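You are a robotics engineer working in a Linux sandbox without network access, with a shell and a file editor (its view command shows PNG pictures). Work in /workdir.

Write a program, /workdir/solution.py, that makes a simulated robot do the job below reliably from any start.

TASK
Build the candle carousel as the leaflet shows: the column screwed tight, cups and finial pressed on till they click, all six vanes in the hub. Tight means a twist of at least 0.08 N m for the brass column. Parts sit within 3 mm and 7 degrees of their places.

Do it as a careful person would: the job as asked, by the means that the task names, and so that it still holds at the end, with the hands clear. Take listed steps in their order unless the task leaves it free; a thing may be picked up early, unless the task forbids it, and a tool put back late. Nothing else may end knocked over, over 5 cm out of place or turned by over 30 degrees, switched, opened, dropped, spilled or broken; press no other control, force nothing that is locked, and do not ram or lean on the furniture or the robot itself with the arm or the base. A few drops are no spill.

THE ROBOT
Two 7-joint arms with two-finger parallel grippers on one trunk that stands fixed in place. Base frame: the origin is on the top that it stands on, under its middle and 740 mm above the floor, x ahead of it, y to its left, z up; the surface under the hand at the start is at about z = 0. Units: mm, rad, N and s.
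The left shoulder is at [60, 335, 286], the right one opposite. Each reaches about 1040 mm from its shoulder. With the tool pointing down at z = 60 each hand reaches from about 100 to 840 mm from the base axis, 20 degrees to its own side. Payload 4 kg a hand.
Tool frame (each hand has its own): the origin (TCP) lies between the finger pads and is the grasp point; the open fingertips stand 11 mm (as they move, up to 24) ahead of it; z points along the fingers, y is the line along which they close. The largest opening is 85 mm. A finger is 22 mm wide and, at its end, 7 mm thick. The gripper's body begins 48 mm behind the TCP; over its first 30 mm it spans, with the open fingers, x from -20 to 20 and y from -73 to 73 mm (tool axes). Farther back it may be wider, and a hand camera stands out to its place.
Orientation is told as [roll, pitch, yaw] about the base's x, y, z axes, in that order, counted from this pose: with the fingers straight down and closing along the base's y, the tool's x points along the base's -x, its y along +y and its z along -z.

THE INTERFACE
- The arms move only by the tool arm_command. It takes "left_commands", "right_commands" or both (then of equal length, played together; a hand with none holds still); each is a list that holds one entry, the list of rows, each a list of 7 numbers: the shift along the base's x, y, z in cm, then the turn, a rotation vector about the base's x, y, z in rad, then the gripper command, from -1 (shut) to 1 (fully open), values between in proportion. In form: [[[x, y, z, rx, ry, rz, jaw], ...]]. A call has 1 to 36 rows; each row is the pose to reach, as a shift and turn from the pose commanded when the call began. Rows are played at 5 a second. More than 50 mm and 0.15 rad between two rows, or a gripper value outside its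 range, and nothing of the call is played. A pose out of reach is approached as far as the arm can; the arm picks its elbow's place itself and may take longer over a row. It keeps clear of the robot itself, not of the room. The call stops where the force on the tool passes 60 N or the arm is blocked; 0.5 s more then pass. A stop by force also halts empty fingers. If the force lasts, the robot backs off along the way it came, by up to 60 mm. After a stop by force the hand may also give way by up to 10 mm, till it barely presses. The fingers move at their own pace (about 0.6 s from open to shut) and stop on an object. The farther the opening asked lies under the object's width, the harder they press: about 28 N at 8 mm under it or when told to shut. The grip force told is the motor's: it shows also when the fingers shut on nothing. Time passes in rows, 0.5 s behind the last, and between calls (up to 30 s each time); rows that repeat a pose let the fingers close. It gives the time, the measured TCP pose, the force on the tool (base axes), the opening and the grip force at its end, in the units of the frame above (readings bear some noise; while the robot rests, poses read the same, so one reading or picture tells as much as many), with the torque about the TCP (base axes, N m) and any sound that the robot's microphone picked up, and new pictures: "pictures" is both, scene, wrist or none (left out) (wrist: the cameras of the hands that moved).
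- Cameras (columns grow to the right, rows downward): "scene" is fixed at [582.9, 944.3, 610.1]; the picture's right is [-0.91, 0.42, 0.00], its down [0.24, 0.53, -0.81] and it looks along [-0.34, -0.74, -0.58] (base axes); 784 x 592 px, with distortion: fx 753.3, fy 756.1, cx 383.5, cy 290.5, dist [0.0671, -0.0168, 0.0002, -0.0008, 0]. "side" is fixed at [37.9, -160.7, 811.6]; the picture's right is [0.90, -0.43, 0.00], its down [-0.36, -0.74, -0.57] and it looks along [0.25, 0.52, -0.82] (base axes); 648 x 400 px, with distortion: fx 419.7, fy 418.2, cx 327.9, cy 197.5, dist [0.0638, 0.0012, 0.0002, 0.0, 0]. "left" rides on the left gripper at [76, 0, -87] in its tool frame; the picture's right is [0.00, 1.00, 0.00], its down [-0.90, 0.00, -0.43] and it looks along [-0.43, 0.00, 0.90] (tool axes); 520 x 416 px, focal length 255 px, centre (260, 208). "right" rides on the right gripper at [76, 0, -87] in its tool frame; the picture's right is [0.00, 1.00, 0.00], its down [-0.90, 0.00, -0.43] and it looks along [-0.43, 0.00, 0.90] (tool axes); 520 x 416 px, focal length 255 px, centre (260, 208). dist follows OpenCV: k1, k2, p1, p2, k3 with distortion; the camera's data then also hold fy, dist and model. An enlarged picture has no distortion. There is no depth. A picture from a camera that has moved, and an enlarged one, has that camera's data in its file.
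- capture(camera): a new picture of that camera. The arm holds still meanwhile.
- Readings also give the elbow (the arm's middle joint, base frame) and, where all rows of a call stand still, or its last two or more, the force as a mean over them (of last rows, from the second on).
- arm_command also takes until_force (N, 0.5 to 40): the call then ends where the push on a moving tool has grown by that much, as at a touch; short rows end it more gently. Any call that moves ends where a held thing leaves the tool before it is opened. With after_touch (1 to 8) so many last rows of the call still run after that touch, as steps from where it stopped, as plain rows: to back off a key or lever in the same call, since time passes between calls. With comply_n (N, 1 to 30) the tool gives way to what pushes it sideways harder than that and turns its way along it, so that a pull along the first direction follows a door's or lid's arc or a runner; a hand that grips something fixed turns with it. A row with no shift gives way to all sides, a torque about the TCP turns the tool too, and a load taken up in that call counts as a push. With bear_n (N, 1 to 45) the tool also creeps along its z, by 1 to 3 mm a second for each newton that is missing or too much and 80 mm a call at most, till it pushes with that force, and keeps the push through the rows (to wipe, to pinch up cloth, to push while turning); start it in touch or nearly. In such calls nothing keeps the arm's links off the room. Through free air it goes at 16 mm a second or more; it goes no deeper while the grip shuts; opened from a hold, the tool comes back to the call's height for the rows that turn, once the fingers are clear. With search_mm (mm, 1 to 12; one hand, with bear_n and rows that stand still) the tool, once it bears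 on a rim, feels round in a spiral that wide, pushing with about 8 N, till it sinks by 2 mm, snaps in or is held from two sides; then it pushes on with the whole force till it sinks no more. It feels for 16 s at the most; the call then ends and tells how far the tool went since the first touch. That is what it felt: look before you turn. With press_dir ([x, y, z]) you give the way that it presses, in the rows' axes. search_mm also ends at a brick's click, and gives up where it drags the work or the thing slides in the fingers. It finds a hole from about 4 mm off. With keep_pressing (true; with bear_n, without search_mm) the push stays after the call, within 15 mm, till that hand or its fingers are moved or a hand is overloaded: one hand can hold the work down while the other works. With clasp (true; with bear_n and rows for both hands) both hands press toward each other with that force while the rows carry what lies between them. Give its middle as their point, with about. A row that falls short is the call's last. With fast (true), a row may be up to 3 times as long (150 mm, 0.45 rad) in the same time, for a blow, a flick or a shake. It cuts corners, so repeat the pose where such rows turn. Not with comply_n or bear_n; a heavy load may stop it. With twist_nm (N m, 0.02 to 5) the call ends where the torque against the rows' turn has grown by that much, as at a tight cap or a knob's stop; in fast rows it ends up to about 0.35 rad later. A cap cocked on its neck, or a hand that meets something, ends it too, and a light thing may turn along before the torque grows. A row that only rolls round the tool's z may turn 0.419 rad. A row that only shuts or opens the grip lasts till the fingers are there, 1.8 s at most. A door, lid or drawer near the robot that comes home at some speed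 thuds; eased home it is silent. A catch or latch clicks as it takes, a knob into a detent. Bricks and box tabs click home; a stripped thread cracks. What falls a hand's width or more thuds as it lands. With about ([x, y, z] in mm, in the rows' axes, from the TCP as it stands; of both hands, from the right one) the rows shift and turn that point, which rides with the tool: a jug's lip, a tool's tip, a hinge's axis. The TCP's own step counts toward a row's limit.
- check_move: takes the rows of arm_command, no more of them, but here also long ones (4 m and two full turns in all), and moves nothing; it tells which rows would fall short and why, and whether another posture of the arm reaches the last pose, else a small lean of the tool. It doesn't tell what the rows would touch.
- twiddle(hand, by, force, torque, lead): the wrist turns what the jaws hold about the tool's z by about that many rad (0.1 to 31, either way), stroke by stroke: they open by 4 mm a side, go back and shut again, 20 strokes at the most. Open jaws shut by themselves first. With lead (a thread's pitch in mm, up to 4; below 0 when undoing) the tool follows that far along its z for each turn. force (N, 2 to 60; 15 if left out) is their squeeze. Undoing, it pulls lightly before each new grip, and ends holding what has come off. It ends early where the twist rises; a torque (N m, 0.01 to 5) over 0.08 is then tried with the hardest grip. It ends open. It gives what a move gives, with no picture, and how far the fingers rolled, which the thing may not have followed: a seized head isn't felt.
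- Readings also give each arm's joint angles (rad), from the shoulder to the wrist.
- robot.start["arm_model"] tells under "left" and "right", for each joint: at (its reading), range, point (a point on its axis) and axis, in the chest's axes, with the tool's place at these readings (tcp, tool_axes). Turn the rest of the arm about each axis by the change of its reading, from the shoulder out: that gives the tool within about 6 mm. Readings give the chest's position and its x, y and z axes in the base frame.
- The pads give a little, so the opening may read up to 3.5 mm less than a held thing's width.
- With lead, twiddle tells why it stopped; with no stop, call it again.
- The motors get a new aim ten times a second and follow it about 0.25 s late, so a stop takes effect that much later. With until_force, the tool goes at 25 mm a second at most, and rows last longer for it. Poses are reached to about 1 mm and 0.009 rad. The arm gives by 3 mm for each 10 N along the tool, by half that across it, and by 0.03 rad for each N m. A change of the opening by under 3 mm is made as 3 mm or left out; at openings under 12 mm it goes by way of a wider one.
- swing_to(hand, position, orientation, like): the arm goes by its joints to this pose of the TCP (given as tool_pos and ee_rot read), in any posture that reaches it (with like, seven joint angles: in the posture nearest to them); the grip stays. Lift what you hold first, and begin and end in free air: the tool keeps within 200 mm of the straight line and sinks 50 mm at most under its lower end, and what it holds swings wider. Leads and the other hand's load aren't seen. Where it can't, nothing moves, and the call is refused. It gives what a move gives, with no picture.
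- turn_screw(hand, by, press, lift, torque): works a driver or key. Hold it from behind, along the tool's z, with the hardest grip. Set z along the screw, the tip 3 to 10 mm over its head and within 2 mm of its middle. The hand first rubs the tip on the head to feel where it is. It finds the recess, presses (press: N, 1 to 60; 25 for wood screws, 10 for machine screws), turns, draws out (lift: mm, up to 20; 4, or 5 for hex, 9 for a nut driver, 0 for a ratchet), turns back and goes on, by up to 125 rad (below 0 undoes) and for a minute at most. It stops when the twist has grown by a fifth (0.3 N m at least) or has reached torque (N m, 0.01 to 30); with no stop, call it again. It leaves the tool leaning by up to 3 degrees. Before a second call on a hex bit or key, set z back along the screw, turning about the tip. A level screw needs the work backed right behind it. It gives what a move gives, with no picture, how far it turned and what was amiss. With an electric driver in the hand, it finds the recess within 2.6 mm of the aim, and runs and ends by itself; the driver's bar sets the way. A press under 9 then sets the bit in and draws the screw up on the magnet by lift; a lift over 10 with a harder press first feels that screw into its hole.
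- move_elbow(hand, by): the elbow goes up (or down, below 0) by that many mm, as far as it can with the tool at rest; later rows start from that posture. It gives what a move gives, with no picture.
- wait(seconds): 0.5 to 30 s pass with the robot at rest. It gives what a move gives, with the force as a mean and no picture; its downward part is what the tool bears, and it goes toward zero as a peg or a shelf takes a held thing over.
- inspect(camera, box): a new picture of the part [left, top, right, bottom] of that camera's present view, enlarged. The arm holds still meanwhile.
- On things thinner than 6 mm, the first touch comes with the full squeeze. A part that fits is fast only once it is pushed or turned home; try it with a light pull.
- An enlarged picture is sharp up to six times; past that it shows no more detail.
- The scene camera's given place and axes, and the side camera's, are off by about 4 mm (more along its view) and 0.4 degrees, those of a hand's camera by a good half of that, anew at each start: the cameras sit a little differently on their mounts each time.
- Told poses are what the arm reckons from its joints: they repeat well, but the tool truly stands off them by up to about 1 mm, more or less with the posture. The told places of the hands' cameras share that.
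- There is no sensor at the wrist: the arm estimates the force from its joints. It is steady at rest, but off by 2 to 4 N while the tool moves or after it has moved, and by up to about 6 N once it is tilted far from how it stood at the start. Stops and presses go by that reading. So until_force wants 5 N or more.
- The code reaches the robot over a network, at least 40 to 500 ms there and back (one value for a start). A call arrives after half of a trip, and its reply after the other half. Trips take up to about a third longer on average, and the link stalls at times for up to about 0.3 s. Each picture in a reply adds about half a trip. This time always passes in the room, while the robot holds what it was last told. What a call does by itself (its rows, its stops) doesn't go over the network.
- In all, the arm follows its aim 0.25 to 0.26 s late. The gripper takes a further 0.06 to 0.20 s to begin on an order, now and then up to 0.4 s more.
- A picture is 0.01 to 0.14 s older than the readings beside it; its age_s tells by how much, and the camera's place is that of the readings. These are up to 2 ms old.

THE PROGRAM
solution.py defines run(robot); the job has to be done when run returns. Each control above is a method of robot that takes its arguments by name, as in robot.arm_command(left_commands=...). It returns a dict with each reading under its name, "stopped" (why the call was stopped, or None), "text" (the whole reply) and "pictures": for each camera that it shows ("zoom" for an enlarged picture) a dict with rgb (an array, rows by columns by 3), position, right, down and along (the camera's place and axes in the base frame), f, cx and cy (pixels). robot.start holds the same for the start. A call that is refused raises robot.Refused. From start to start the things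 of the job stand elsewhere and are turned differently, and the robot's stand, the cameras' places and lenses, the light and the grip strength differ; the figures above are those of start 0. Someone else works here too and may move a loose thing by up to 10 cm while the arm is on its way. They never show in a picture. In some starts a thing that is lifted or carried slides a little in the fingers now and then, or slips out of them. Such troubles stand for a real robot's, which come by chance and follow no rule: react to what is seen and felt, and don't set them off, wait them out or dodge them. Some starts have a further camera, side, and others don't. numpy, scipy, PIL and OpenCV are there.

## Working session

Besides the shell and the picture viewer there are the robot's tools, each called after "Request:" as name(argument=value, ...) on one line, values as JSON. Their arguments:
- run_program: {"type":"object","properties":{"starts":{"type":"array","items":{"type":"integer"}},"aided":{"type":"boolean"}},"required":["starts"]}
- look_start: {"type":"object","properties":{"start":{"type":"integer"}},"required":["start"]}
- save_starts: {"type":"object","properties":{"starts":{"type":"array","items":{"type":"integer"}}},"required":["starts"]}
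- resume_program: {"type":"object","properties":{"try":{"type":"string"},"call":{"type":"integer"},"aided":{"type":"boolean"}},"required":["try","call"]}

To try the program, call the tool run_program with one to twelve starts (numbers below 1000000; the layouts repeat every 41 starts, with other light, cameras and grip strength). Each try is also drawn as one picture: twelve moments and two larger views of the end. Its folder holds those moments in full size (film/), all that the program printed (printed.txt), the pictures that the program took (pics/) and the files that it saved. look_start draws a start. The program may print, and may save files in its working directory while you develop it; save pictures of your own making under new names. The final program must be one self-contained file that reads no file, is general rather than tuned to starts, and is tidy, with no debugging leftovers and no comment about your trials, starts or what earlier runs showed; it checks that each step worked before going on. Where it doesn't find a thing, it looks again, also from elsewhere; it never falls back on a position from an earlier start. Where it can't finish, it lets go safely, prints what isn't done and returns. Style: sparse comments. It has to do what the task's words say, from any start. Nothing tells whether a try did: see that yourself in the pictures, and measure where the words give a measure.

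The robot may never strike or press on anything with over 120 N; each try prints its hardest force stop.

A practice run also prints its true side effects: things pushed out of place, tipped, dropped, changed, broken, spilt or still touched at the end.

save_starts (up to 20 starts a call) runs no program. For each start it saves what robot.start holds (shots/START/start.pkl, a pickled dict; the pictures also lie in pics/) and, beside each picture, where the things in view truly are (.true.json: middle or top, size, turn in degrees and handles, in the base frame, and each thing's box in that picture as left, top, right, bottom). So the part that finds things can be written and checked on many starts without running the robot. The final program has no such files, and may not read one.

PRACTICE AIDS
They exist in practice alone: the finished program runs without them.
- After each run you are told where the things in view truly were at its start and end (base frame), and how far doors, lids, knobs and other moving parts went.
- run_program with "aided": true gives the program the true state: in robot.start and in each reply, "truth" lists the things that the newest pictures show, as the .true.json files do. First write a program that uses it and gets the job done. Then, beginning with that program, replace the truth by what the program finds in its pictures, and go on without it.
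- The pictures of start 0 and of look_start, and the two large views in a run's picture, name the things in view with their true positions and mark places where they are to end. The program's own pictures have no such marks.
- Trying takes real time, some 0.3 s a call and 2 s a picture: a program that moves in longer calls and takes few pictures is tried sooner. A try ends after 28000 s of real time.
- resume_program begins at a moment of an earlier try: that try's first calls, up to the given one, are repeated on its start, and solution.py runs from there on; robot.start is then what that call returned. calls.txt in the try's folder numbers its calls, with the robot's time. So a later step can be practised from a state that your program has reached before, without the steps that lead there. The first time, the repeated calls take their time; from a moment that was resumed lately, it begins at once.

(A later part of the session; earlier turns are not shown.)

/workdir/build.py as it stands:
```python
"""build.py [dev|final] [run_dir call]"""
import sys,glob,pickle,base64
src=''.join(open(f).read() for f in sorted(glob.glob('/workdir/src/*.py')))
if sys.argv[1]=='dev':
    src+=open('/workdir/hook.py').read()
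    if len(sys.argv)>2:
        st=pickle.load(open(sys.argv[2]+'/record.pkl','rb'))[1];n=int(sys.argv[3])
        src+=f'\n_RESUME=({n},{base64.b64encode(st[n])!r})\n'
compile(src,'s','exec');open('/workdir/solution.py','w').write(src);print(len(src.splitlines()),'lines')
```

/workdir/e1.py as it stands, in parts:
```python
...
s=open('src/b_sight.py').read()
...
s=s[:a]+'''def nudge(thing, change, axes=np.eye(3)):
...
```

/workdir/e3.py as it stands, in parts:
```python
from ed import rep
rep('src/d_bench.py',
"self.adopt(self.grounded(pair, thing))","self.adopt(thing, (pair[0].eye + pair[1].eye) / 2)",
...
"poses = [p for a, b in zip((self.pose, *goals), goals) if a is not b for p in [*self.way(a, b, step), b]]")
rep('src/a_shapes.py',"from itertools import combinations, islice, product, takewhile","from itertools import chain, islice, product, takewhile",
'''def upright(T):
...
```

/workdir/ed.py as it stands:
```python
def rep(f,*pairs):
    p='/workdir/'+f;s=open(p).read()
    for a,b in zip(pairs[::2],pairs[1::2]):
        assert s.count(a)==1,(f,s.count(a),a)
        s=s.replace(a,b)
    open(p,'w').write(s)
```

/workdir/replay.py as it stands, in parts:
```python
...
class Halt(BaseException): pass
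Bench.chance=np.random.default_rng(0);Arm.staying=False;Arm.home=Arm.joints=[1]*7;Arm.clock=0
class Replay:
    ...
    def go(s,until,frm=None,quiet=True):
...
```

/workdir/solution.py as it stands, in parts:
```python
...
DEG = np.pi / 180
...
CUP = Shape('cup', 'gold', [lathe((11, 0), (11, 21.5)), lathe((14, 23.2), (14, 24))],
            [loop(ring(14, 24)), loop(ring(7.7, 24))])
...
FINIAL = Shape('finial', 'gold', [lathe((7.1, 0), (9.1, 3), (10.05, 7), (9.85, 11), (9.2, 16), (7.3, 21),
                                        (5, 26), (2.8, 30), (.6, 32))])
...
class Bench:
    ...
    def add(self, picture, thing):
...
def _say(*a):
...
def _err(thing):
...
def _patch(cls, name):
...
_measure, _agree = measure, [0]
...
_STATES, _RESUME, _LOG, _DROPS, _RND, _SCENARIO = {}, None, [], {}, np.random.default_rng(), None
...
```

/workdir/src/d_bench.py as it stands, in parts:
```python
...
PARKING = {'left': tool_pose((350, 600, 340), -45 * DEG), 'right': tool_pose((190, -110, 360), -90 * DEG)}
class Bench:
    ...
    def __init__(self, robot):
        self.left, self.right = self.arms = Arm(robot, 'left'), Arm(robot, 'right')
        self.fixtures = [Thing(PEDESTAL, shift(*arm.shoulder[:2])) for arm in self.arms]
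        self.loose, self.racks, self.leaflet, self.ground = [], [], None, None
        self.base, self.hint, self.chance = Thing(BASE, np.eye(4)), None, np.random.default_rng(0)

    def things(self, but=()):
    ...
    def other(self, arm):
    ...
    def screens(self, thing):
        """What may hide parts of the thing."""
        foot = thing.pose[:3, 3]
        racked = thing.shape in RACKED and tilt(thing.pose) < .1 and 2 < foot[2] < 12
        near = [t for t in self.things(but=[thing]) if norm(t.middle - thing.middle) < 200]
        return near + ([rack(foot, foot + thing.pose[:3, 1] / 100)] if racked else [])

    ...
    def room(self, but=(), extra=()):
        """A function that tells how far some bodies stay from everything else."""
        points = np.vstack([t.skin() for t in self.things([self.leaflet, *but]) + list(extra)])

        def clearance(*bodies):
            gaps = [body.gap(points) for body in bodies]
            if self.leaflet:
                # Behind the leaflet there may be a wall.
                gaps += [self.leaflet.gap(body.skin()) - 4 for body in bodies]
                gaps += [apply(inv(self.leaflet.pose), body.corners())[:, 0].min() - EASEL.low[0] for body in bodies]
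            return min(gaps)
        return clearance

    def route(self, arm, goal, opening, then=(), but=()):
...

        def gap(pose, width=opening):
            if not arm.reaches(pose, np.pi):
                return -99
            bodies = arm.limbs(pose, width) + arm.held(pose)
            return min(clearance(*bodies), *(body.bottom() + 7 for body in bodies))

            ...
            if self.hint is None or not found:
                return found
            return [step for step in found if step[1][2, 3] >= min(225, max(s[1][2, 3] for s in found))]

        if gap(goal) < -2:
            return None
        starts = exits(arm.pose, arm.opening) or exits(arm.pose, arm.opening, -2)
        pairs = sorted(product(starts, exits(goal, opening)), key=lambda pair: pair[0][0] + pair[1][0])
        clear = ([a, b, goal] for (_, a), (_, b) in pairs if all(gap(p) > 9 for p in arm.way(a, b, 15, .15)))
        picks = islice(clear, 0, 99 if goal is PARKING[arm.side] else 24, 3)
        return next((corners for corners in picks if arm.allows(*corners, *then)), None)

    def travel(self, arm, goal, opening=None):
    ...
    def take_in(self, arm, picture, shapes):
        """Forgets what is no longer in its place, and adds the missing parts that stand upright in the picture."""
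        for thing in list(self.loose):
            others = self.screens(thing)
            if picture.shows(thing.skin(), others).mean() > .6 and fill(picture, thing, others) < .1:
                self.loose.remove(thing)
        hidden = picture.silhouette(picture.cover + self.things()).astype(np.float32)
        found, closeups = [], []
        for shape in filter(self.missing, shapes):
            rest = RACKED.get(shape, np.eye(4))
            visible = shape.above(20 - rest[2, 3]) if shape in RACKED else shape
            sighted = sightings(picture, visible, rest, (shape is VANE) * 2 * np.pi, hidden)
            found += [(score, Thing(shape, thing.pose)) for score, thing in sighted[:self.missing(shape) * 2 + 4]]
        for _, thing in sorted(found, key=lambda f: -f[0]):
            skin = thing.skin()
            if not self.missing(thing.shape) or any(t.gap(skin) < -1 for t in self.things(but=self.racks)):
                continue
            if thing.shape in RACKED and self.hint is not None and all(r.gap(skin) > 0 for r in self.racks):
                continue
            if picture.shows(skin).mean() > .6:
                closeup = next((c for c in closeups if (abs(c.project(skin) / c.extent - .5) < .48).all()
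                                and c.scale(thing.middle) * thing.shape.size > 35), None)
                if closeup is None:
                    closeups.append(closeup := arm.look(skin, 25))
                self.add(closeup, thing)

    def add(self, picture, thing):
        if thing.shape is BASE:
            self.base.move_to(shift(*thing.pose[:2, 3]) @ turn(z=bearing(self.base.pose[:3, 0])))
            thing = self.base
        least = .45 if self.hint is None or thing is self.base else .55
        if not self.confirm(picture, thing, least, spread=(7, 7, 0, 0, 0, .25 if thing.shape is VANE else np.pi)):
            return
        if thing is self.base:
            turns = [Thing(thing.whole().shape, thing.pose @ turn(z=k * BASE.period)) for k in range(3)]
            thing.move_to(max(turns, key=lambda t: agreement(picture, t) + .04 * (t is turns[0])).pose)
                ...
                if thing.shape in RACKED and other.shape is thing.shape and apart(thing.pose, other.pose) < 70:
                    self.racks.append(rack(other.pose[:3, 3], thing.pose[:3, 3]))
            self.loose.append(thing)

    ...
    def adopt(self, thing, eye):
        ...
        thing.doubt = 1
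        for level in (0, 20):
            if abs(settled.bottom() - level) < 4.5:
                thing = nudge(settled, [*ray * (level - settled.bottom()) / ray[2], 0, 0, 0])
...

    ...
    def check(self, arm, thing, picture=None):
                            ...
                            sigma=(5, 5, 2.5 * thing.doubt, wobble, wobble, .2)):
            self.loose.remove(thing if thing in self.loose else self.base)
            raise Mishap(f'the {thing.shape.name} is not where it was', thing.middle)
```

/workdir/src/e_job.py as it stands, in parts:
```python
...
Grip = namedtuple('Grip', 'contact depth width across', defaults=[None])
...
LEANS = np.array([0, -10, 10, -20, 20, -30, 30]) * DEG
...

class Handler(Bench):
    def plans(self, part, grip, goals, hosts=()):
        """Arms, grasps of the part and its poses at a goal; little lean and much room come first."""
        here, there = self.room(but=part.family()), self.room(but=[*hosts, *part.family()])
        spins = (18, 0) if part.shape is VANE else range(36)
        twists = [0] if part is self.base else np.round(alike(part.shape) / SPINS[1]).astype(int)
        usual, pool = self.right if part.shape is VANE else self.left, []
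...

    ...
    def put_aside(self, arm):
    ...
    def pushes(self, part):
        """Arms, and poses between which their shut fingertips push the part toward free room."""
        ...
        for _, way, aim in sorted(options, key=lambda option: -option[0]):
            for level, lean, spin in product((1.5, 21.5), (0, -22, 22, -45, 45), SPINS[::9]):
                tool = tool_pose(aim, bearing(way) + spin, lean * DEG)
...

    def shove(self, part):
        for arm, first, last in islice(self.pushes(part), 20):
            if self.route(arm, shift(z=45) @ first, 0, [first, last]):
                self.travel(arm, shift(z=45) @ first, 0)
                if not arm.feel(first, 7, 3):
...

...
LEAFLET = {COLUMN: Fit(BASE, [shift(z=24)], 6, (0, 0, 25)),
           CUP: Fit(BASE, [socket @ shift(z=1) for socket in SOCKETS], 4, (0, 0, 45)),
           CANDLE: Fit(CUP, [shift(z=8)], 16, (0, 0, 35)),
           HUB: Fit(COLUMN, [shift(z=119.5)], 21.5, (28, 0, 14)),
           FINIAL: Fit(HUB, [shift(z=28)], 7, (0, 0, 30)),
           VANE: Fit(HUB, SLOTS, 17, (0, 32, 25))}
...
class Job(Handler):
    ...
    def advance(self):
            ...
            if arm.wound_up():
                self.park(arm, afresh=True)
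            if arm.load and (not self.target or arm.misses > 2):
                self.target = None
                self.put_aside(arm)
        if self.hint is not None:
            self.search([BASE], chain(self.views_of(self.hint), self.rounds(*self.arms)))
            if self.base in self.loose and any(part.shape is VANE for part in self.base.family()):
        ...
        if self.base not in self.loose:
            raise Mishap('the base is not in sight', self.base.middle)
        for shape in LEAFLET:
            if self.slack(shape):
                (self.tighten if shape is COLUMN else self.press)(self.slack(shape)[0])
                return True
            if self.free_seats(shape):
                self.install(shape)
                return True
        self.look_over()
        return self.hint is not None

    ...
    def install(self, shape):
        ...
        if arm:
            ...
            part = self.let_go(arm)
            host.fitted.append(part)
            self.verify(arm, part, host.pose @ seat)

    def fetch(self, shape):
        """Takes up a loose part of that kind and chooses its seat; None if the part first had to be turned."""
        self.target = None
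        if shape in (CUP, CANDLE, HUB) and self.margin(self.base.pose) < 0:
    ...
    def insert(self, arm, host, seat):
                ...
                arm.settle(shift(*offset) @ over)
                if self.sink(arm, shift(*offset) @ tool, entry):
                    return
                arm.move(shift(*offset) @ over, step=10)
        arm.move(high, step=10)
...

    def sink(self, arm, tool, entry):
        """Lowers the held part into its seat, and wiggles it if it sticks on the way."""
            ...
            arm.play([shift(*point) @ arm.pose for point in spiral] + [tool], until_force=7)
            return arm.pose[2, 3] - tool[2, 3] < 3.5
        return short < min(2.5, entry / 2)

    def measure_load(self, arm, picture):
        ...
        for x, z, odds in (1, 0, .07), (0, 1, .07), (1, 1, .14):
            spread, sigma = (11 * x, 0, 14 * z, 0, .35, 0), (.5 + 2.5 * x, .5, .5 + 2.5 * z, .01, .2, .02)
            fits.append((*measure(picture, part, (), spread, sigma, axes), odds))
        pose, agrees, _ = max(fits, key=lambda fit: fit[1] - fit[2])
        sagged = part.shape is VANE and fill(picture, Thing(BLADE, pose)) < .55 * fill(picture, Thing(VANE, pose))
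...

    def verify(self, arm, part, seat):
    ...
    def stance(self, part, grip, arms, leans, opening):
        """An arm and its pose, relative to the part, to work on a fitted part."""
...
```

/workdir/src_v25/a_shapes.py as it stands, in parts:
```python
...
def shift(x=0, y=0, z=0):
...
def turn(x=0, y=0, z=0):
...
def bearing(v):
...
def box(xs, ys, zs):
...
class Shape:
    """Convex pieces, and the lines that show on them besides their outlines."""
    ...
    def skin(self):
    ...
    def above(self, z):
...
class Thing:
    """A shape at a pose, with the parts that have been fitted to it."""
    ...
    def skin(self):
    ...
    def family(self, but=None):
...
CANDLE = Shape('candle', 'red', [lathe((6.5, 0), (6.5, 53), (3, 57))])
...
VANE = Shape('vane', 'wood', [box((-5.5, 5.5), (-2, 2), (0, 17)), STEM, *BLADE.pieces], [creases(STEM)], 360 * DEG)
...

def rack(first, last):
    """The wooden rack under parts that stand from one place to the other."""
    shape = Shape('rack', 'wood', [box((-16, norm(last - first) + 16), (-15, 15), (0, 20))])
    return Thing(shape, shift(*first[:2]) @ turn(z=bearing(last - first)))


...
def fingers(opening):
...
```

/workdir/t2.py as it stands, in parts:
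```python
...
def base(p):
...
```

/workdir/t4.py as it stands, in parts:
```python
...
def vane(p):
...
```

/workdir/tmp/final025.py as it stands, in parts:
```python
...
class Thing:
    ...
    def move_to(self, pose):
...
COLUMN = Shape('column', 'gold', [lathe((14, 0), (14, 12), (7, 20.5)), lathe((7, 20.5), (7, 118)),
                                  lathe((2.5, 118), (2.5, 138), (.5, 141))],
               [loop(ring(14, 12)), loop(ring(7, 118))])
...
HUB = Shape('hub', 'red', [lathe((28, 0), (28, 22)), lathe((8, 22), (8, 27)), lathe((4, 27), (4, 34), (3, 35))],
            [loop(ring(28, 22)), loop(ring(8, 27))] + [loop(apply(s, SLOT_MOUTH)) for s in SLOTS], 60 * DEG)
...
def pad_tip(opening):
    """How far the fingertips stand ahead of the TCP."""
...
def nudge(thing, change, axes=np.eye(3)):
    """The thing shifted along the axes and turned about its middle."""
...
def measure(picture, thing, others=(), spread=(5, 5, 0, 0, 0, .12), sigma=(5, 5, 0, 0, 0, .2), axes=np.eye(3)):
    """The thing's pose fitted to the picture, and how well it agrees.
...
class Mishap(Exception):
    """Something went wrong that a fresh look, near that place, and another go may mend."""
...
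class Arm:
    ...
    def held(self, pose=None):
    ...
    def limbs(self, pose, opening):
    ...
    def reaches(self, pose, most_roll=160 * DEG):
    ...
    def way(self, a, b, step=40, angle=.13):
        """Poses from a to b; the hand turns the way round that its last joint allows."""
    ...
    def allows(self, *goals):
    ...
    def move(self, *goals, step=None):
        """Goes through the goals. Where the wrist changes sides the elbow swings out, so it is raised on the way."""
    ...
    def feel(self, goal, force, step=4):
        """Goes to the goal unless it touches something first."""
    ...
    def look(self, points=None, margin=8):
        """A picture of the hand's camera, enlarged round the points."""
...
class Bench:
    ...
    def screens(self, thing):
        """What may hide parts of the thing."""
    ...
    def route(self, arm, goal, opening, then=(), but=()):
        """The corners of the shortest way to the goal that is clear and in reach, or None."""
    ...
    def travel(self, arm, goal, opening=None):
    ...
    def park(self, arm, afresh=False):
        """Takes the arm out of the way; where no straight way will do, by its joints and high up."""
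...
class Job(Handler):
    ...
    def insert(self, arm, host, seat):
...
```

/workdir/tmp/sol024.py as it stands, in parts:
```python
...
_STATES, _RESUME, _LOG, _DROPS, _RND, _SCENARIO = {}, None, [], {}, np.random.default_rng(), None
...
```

```bash
cd /workdir; cat > /tmp/e.py <<'EOF'
import sys; sys.path.insert(0,'/workdir')
from ed import rep
rep('src/a_shapes.py', '''def rack(first, last):
    """The wooden rack under parts that stand from one place to the other."""
    shape = Shape('rack', 'wood', [box((-16, norm(last - first) + 16), (-15, 15), (0, 20))])
    return Thing(shape, shift(*first[:2]) @ turn(z=bearing(last - first)))
''', '''RACK_TOPS = {CANDLE: 20, VANE: 24.5}


def rack(shape, first, last):
    """The wooden rack under such parts, which stand from one place to the other."""
    block = box((-16, norm(last - first) + 16), (-14, 14), (0, RACK_TOPS[shape]))
    return Thing(Shape('rack', 'wood', [block]), shift(*first[:2]) @ turn(z=bearing(last - first)))
''')
rep('src/d_bench.py',
 "[rack(foot, foot + thing.pose[:3, 1] / 100)]", "[rack(thing.shape, foot, foot + thing.pose[:3, 1] / 100)]",
 "rack(other.pose[:3, 3], thing.pose[:3, 3])", "rack(thing.shape, other.pose[:3, 3], thing.pose[:3, 3])",
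 "shape.above(20 - rest[2, 3])", "shape.above(RACK_TOPS[shape] - rest[2, 3])",
 """        for level in (0, 20):
""", """        supports = [t for t in [self.base, *self.racks] if t.gap(thing.skin()) < 5]
        for level in 0, *(t.shape.pieces[0][:, 2].max() for t in supports):
""",
 """        points = np.vstack([t.skin() for t in self.things([self.leaflet, *but]) + list(extra)])
""", """        lost = [] if self.base in self.loose else [t for t in self.base.family() if t not in but]
        points = np.vstack([t.skin() for t in self.things([self.leaflet, *but]) + list(extra)])
""".replace("""        lost = [] if self.base in self.loose else [t for t in self.base.family() if t not in but]
""", "").replace("+ list(extra)]", "+ self.doubtful + list(extra)]"),
 """        self.loose, self.racks, self.leaflet, self.ground = [], [], None, None
""", """        self.loose, self.doubtful, self.racks, self.leaflet, self.ground = [], [], [], None, None
""",
 """            self.loose.remove(thing if thing in self.loose else self.base)
            raise""", """            lost = thing if thing in self.loose else self.base
            self.loose.remove(lost)
            self.doubtful += lost.family()
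            raise""",
 """        def gap(pose, width=opening):
            if not arm.reaches(pose, np.pi):
                return -99
            bodies = arm.limbs(pose, width) + arm.held(pose)
""", """        def gap(pose, width=opening, slide=0):
            if not arm.reaches(pose, np.pi):
                return -99
            bodies = arm.limbs(pose, width) + arm.held(pose) + (arm.held(shift(z=-slide) @ pose) if slide else [])
""",
 """        clear = ([a, b, goal] for (_, a), (_, b) in pairs if all(gap(p) > 9 for p in arm.way(a, b, 15, .15)))
        picks = islice(clear, 0, 99 if goal is PARKING[arm.side] else 24, 3)
        return next((corners for corners in picks if arm.allows(*corners, *then)), None)
""", """        # Where it can be, a load goes high enough to slide down in the fingers.
        for slide in (15, 0) if arm.load else (0,):
            clear = ([a, b, goal] for (_, a), (_, b) in pairs
                     if all(gap(p, slide=slide) > 9 for p in arm.way(a, b, 15, .15)))
            for corners in islice(clear, 0, 99 if goal is PARKING[arm.side] else 24, 3):
                if arm.allows(*corners, *then):
                    return corners
""")
EOF
python /tmp/e.py; grep -n "self.hint" src/*.py
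```

```text
src/d_bench.py:21:        self.base, self.hint, self.chance = Thing(BASE, np.eye(4)), None, np.random.default_rng(0)
src/d_bench.py:76:            if self.hint is None or not found:
src/d_bench.py:180:            if self.hint is not None:
src/d_bench.py:200:            if thing.shape in RACKED and self.hint is not None and all(r.gap(skin) > 0 for r in self.racks):
src/d_bench.py:213:        least = .45 if self.hint is None or thing is self.base else .55
src/d_bench.py:242:        spots = sorted(spots, key=lambda spot: norm(spot[2][:2] - self.hint[:2]))[:3]
src/e_job.py:229:                self.hint = self.set_down(arm, tool, 15).middle
src/e_job.py:260:                self.hint = self.set_down(take.arm, spot, 15).middle
src/e_job.py:293:                self.hint = part.middle + (last - first)[:3, 3]
src/e_job.py:412:                self.hint = self.hint if near is None else near
src/e_job.py:430:        if self.hint is not None:
src/e_job.py:431:            self.search([BASE], chain(self.views_of(self.hint), self.rounds(*self.arms)))
src/e_job.py:434:            self.search(COUNTS, chain(self.views_of(self.hint), self.rounds(*self.arms)))
src/e_job.py:435:            self.hint = None
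src/e_job.py:446:        return self.hint is not None
src/e_job.py:500:                self.hint = self.unseat(vane)
```

```bash
cd /workdir; cat > /tmp/e.py <<'EOF'
import sys; sys.path.insert(0,'/workdir')
from ed import rep
rep('src/e_job.py',
"""                self.park(arm, afresh=True)
            if arm.load and (not self.target or arm.misses > 2):
                self.target = None
                self.put_aside(arm)
        if self.hint is not None:
""", """                self.park(arm, afresh=True)
        if self.hint is not None:
""",
"""            raise Mishap('the base is not in sight', self.base.middle)
        for shape in LEAFLET:
""", """            raise Mishap('the base is not in sight', self.base.middle)
        self.doubtful = []
        for arm in self.arms:
            if arm.load and (not self.target or arm.misses > 2):
                self.target = None
                self.put_aside(arm)
                return True
        for shape in LEAFLET:
""",
"""            host.fitted.append(part)
            self.verify(arm, part, host.pose @ seat)
""", """            host.fitted.append(part)
            if shape is VANE and (part.pose - host.pose @ seat)[2, 3] > 3.5:
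                part.move_to(host.pose @ seat)
                arm = self.push_home(part)
            self.verify(arm, part, host.pose @ seat)
""",
"""                if self.sink(arm, shift(*offset) @ tool, entry):
                    return
""", """                if self.sink(arm, shift(*offset) @ tool, entry) or self.has_caught(arm, host):
                    return
""",
"""            return arm.pose[2, 3] - tool[2, 3] < 3.5
        return short < min(2.5, entry / 2)
""", """            return arm.load.shape is VANE or arm.pose[2, 3] - tool[2, 3] < 3.5
        return short < min(2.5, entry / 2)

    def has_caught(self, arm, host):
        \"\"\"Lifts the held part a little. If the hub or the base comes along, the part is in, and goes down again.\"\"\"
        low, carrier = arm.pose, host if host.shape is HUB else self.base
        arm.move(shift(z=10) @ low, step=5)
        picture = arm.look(carrier.corners())
        stays, rises = (measure(picture, Thing(carrier.shape, shift(z=z) @ carrier.pose), self.screens(carrier),
                                (4, 4, 0, 0, 0, 0), (4, 4, .5, .03, .03, .1))[1] for z in (0, 9.5))
        if rises > max(stays, .27):
            arm.feel(low, 8, 1.5)
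            return True

    def push_home(self, vane):
        \"\"\"Pushes down a vane that sticks part way in its slot; tells with which arm.\"\"\"
        arm, relative = self.stance(vane, Grip((7, 0, 31), pad_tip(0), 0), self.arms, LEANS[:3], 0)
        tool = vane.pose @ relative
        self.travel(arm, shift(z=25) @ tool, 0)
        arm.feel(tool, 7, 1.5)
        arm.move(shift(z=25) @ tool)
        return arm
""",
"""            spread, sigma = (11 * x, 0, 14 * z, 0, .35, 0), (.5 + 2.5 * x, .5, .5 + 2.5 * z, .01, .2, .02)
            fits.append((*measure(picture, part, (), spread, sigma, axes), odds))
""", """            spread, sigma = (11 * x, 0, 15 * z, 0, .35, 0), (.5 + 2.5 * x, .5, .5 + 2.5 * z, .01, .2, .02)
            slid = nudge(part, (0, 0, z * (9 if part.shape in (COLUMN, CANDLE, HUB) else 0), 0, 0, 0), axes)
            fits.append((*measure(picture, slid, (), spread, sigma, axes), odds))
""",
"for level, lean, spin in product((1.5, 21.5), ", "for level, lean, spin in product((1.5, 22, 26.5), ",
"""        for arm, first, last in islice(self.pushes(part), 20):
            if self.route(arm, shift(z=45) @ first, 0, [first, last]):
""", """        fresh = (push for push in self.pushes(part) if all(norm(push[1] - start) > 8 for start in self.pushed_from))
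        for arm, first, last in islice(fresh, 20):
            if self.route(arm, shift(z=45) @ first, 0, [first, last]):
                self.pushed_from.append(first)
""",
"""class Handler(Bench):
""", """class Handler(Bench):
    def __init__(self, robot):
        super().__init__(robot)
        self.pushed_from = []

""")
EOF
python /tmp/e.py; sed -i 's/^Bench.chance=/Bench.doubtful=[];Handler.pushed_from=[];Bench.chance=/' replay.py; python build.py dev; cat t_f.py | head -30; (timeout 500 python t_f.py 1 5 9 13 2>&1 | tail -12 | cut -c1-200) & (timeout 500 python t_f.py 2 6 20 33 2>&1 | tail -12 | cut -c1-200); wait
```

```text
2132 lines
exec(open('/workdir/fake.py').read())
for n in map(int,sys.argv[1:]):
    F,job=begin(n);t=time.time();o=io.StringIO()
    with contextlib.redirect_stdout(o): job.build()
    P=[l.split() for l in _LOG if 'PICK' in l]
    print(n,o.getvalue().strip()[-80:],' '.join(p[3][0]+p[4][:2]+p[-3] for p in P),job.base.pose[:2,3].round(),f'{time.time()-t:.0f}s',*[l for l in _LOG if any(w in l for w in ('ROUTE','MISHAP','RELAY','swing'))],flush=True)
    old = getattr(cls, name); setattr(cls, name, lambda *a, **k: f(old, *a, **k))
                                                                 ~^^^^^^^^^^^^^^
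  File "/workdir/hook.py", line 159, in _
    return old(s)
  File "/workdir/src/e_job.py", line 429, in advance
    self.survey()
    ~~~~~~~~~~~^^
  File "/workdir/src/d_bench.py", line 167, in survey
    self.take_in(self.left, pictures[-1], shapes)
    ~~~~~~~~~~~~^^^^^^^^^^^^^^^^^^^^^^^^^^^^^^^^^
  File "<string>", line 46, in _take_in
TypeError: rack() missing 1 required positional argument: 'last'
    old = getattr(cls, name); setattr(cls, name, lambda *a, **k: f(old, *a, **k))
                                                                 ~^^^^^^^^^^^^^^
  File "/workdir/hook.py", line 159, in _
    return old(s)
  File "/workdir/src/e_job.py", line 429, in advance
    self.survey()
    ~~~~~~~~~~~^^
  File "/workdir/src/d_bench.py", line 167, in survey
    self.take_in(self.left, pictures[-1], shapes)
    ~~~~~~~~~~~~^^^^^^^^^^^^^^^^^^^^^^^^^^^^^^^^^
  File "<string>", line 46, in _take_in
TypeError: rack() missing 1 required positional argument: 'last'
```

```bash
cd /workdir; cat fake.py | cut -c1-260 | sed -n 36,75p; grep -n "rack(" t_r.py
```

```text
    def swing_to(s,hand,position,orientation,like): s.put(getattr(s.job,hand),PARKING[hand]);s.st[hand+'_joint angles']=list(like);return dict(s.st)
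    def move_elbow(s,**k): return dict(s.st)
    def twiddle(s,**k): return {**s.st,'stopped':'twist'}
def _take_in(s,arm,pic,shapes):
    w=_R.r.world
    for t in list(w):
        if t.shape in shapes:
            w.remove(t)
            if t.shape is BASE: s.base.move_to(t.pose);t=s.base
            if t.shape in RACKED and t.pose[2,3]>2 and tilt(t.pose)<.1:
                s.racks+=[rack(o.pose[:3,3],t.pose[:3,3]) for o in s.loose if o.shape is t.shape and apart(o.pose,t.pose)<70]
            s.loose.append(t)
Bench.take_in=_take_in;Bench.find_strays=lambda *a:0;Bench.confirm=lambda *a,**k:True;Job.measure_load=lambda *a:0;Arm.calibrate=lambda s:0
Arm.look=lambda s,*a:s.picture(s.lens,s.pose);find_leaflet=lambda *a:LEAF;fill=lambda *a:1
agreement=lambda *a:1;refine=lambda p,t,*a,**k:t;measure=lambda p,t,*a:(t.pose,1)
@_patch(Handler,'seize')
def _(old,s,arm,part,w): _R.r.width=w;old(s,arm,part,w)
@_patch(Handler,'set_down')
def _(old,s,*a):
    t=old(s,*a);_R.r.width=0
    if t.shape is not BASE: _R.r.world.append(fall(t))
    return t
@_patch(Job,'shove')
def _(old,s,part):
    ok=old(s,part)
    if ok: _R.r.world.append(Thing(part.shape,shift(*s.hint-part.middle)@part.pose));_LOG.append('PUT x shove x x x x x x x')
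    return ok
@_patch(Job,'verify')
def _(old,s,*a): _R.r.width=0;old(s,*a)
def begin(n):
    global _R
    _LOG.clear();F=Fake(n);_R=_Rec(F);F.job=Job(_R);return F,F.job
```

```bash
cd /workdir; sed -i 's/s.racks+=\[rack(o.pose/s.racks+=[rack(t.shape,o.pose/' fake.py; (timeout 500 python t_f.py 1 5 9 13 2>&1 | tail -12 | cut -c1-200) & (timeout 500 python t_f.py 2 6 20 33 2>&1 | tail -12 | cut -c1-200); wait; cat > /tmp/s4.py <<'EOF'
exec(open('/workdir/replay.py').read())
for run in sorted(glob.glob('/workdir/runs/026_start*'))[:12]:
    _LOG.clear();R=Replay(run);n=sorted(R.states)[0]
    job=R.go(31,frm=0)
    old=[l for l in open(run+'/log.txt') if 'confirm vane' in l][:6]
    new=[l for l in _LOG if ' vane ' in l and ('confirm' in l or 'reject' in l)][:7]
    print(run[-8:],[l.split()[4] for l in old],[l.split()[4] for l in new],len(job.racks),flush=True)
EOF
python /tmp/s4.py 2>&1 | cut -c1-200
```

```text
1 the hands could not meet
the carousel is built lco0 lba0 lcu10 lcu10 lcu10 lca0 lca0 lca0 lhu10 lfi0 rva2 rva2 rva2 rva2 rva2 rva22 rva0 [320. 240.] 29s [360 554s] MISHAP the hands could not meet
5 the hands could not meet
the carousel is built lco0 lba0 lcu10 lcu10 lcu10 lca0 lca0 lca0 lhu0 lfi0 rva2 rva2 rva2 rva2 rva2 rva22 rva0 [320. 248.] 22s [358 546s] MISHAP the hands could not meet
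9 the hands could not meet
the carousel is built lco0 lba0 lcu10 lcu10 lcu10 lca0 lca0 lca0 lhu20 lfi0 rva2 rva2 rva2 rva2 rva2 rva22 rva0 [320. 240.] 23s [360 548s] MISHAP the hands could not meet
13 the hands could not meet
the carousel is built lco0 lba0 lcu10 lcu10 lcu10 lca0 lca0 lca0 lhu0 lfi0 rva2 rva2 rva2 rva2 rva2 rva22 rva0 [320. 248.] 25s [360 551s] MISHAP the hands could not meet
2 the hands could not meet
the carousel is built lco0 lba0 lcu10 lcu10 lcu10 lca0 lca0 lca0 lhu10 lfi0 rva2 rva2 rva2 rva2 rva2 rva22 rva0 [320. 248.] 25s [359 552s] MISHAP the hands could not meet
6 the hands could not meet
the carousel is built lco0 lba0 lcu10 lcu10 lcu10 lca0 lca0 lca0 lhu0 lfi0 rva2 rva2 rva2 rva2 rva2 rva22 rva0 [320. 256.] 24s [361 557s] MISHAP the hands could not meet
20 the hands could not meet
the carousel is built lco0 lba0 lcu10 lcu10 lcu10 lca0 lca0 lca0 lhu0 lfi0 rva2 rva2 rva2 rva2 rva2 rva22 rva0 [328. 248.] 23s [358 549s] MISHAP the hands could not meet
33 d has no clear way
the right hand has no clear way
not done: 1 x vane not fitted lco0 lba0 lcu10 lcu10 lcu10 lca0 lca0 lca0 lhu0 lfi0 rva2 rva2 rva2 rva2 rva2 rva22 [320. 248.] 98s [360 554s] MISHAP the hands could not meet [361 554s] NO ROUTE right [
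start213 ['0.68', '0.71', '0.73', '0.78', '0.74', '0.71'] ['0.69', '0.71', '0.78', '0.73', '0.74', '0.71'] 6
start216 ['0.70', '0.73', '0.76', '0.74', '0.74', '0.74'] ['0.71', '0.74', '0.77', '0.76', '0.00', '0.75', '0.15'] 5
start218 ['0.69', '0.71', '0.78', '0.75', '0.75', '0.72'] ['0.69', '0.71', '0.78', '0.76', '0.76', '0.73'] 6
start228 ['0.67', '0.72', '0.78', '0.74', '0.73', '0.76'] ['0.00', '0.67', '0.00', '0.70', '0.69', '0.15', '0.00'] 4
start300 ['0.69', '0.71', '0.78', '0.72', '0.71', '0.68'] ['0.70', '0.72', '0.08', '0.79', '0.00', '0.13', '0.71'] 4
start301 ['0.68', '0.71', '0.71', '0.74', '0.74', '0.72'] ['0.00', '0.69', '0.00', '0.75', '0.08', '0.00', '0.64'] 3
start302 ['0.73', '0.73', '0.78', '0.73', '0.71', '0.75'] ['0.74', '0.74', '0.78', '0.73', '0.72', '0.76'] 6
start305 ['0.69', '0.69', '0.76', '0.74', '0.73', '0.72'] ['0.69', '0.70', '0.76', '0.00', '0.74', '0.00', '0.73'] 4
start306 ['0.69', '0.68', '0.79', '0.73', '0.74', '0.75'] ['0.70', '0.68', '0.73', '0.09', '0.79', '0.74', '0.75'] 6
start307 ['0.68', '0.69', '0.78', '0.71', '0.70', '0.75'] ['0.69', '0.70', '0.78', '0.71', '0.74', '0.71'] 6
start308 ['0.67', '0.70', '0.73', '0.74', '0.74', '0.72'] ['0.67', '0.70', '0.73', '0.76', '0.00', '0.72', '0.10'] 5
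start310 ['0.68', '0.70', '0.75', '0.70', '0.70', '0.74'] ['0.68', '0.70', '0.75', '0.71', '0.10', '0.70', '0.75'] 6
```

```bash
cd /workdir; cat > /tmp/e.py <<'EOF'
import sys; sys.path.insert(0,'/workdir')
from ed import rep
rep('src/a_shapes.py', "VANE: 24.5}", "VANE: 24}")
rep('src/d_bench.py', "shape.above(RACK_TOPS[shape] - rest[2, 3])", "shape.above(20 - rest[2, 3])")
rep('src/e_job.py', """        here, there = self.room(but=part.family()), self.room(but=[*hosts, *part.family()])
""", """        holders = [rack for rack in self.racks if rack.gap(part.skin()) < -5]
        here, there = (self.room(but=[*near, *part.family()]) for near in (holders, hosts))
""".replace("[rack for rack in self.racks if rack.gap", "[holder for holder in self.racks if holder.gap"),
"(1.5, 22, 26.5)", "(1.5, 22, 26)")
EOF
python /tmp/e.py; (timeout 500 python t_f.py 1 5 9 13 2>&1 | tail -12 | cut -c1-200) & (timeout 500 python t_f.py 2 6 20 33 2>&1 | tail -12 | cut -c1-200); wait; python /tmp/s4.py 2>&1 | cut -c1-200
```

```text
1 the carousel is built lco0 lba0 lcu10 lcu10 lcu10 lca0 lca0 lca0 lhu10 lfi0 rva22 rva2 rva2 rva2 rva2 rva2 [320. 240.] 20s
5 the carousel is built lco0 lba0 lcu10 lcu10 lcu10 lca0 lca0 lca0 lhu0 lfi0 rva22 rva2 rva2 rva2 rva2 rva2 [320. 248.] 16s
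9 the carousel is built lco0 lba0 lcu10 lcu10 lcu10 lca0 lca0 lca0 lhu20 lfi0 rva22 rva2 rva2 rva2 rva2 rva2 [320. 240.] 18s
13 the carousel is built lco0 lba0 lcu10 lcu10 lcu10 lca0 lca0 lca0 lhu0 lfi0 rva22 rva2 rva2 rva2 rva2 rva2 [320. 248.] 19s
2 the carousel is built lco0 lba0 lcu10 lcu10 lcu10 lca0 lca0 lca0 lhu10 lfi0 rva22 rva2 rva2 rva2 rva2 rva2 [320. 248.] 18s
6 the carousel is built lco0 lba0 lcu10 lcu10 lcu10 lca0 lca0 lca0 lhu0 lfi0 rva22 rva2 rva2 rva2 rva2 rva2 [320. 256.] 19s
20 the carousel is built lco0 lba0 lcu10 lcu10 lcu10 lca0 lca0 lca0 lhu0 lfi0 rva22 rva2 rva2 rva2 rva2 rva2 [328. 248.] 18s
33 the carousel is built lco0 lba0 lcu10 lcu10 lcu10 lca0 lca0 lca0 lhu0 lfi0 rva22 rva2 rva2 rva2 rva2 rva2 [320. 248.] 20s
start213 ['0.68', '0.71', '0.73', '0.78', '0.74', '0.71'] ['0.69', '0.71', '0.73', '0.78', '0.74', '0.71'] 6
start216 ['0.70', '0.73', '0.76', '0.74', '0.74', '0.74'] ['0.71', '0.74', '0.77', '0.75', '0.75', '0.08', '0.74'] 6
start218 ['0.69', '0.71', '0.78', '0.75', '0.75', '0.72'] ['0.69', '0.71', '0.78', '0.75', '0.76', '0.73'] 6
start228 ['0.67', '0.72', '0.78', '0.74', '0.73', '0.76'] ['0.67', '0.72', '0.79', '0.74', '0.15', '0.73', '0.76'] 6
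start300 ['0.69', '0.71', '0.78', '0.72', '0.71', '0.68'] ['0.70', '0.72', '0.79', '0.06', '0.73', '0.71', '0.68'] 6
start301 ['0.68', '0.71', '0.71', '0.74', '0.74', '0.72'] ['0.69', '0.72', '0.72', '0.74', '0.74', '0.72'] 6
start302 ['0.73', '0.73', '0.78', '0.73', '0.71', '0.75'] ['0.74', '0.74', '0.78', '0.73', '0.72', '0.76'] 6
start305 ['0.69', '0.69', '0.76', '0.74', '0.73', '0.72'] ['0.69', '0.70', '0.76', '0.74', '0.07', '0.74', '0.72'] 6
start306 ['0.69', '0.68', '0.79', '0.73', '0.74', '0.75'] ['0.70', '0.69', '0.79', '0.73', '0.75', '0.75'] 6
start307 ['0.68', '0.69', '0.78', '0.71', '0.70', '0.75'] ['0.69', '0.69', '0.78', '0.71', '0.71', '0.75'] 6
start308 ['0.67', '0.70', '0.73', '0.74', '0.74', '0.72'] ['0.67', '0.70', '0.73', '0.74', '0.74', '0.72'] 6
start310 ['0.68', '0.70', '0.75', '0.70', '0.70', '0.74'] ['0.68', '0.70', '0.75', '0.71', '0.70', '0.74'] 6
```

```bash
cd /workdir; cat > tmp/jam.py <<'EOF'

_MOST = 8
_SEEN = set()


@_patch(Job, 'measure_load')
def _(old, s, arm, picture):
    old(s, arm, picture)
    sh = arm.load.shape
    if arm.misses == 1 and sh is VANE and _RND.random() < .7:
        a = _RND.choice([-1, 1]) * _RND.uniform(5, 10) * DEG
        arm.load.pose = arm.load.pose @ turn(y=a); _say('FAKE pitch', round(a / DEG))
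    elif sh is not VANE and sh not in _SEEN and _RND.random() < .6:
        _SEEN.add(sh); dz = {COLUMN: 5.3, CUP: 4, CANDLE: 11, HUB: 14, FINIAL: 5.5}[sh]
        arm.load.pose = arm.load.pose @ shift(z=dz); _say('FAKE z', sh.name, dz)


@_patch(Job, 'sink')
def _(old, s, arm, tool, entry):
    ok = old(s, arm, tool, entry); short = arm.pose[2, 3] - tool[2, 3]
    if ok and arm.load.shape is VANE and short > 3.5 and _RND.random() < .4:
        _say('FORCED NOT IN', round(short, 1)); return False
    _say('  sink', ok, round(short, 1))
    return ok


@_patch(Job, 'has_caught')
def _(old, s, arm, host):
    ok = old(s, arm, host)
    _say('CAUGHT' if ok else 'not caught', [round(a[2][1], 2) for a in _agree[-2:]], _err(host if host.shape is HUB else s.base))
    return ok


@_patch(Job, 'push_home')
def _(old, s, vane):
    _say('PUSH_HOME'); return old(s, vane)
EOF
python build.py dev; cat tmp/jam.py >> solution.py; python -c "compile(open('/workdir/solution.py').read(),'s','exec')"
```

```text
2133 lines
```

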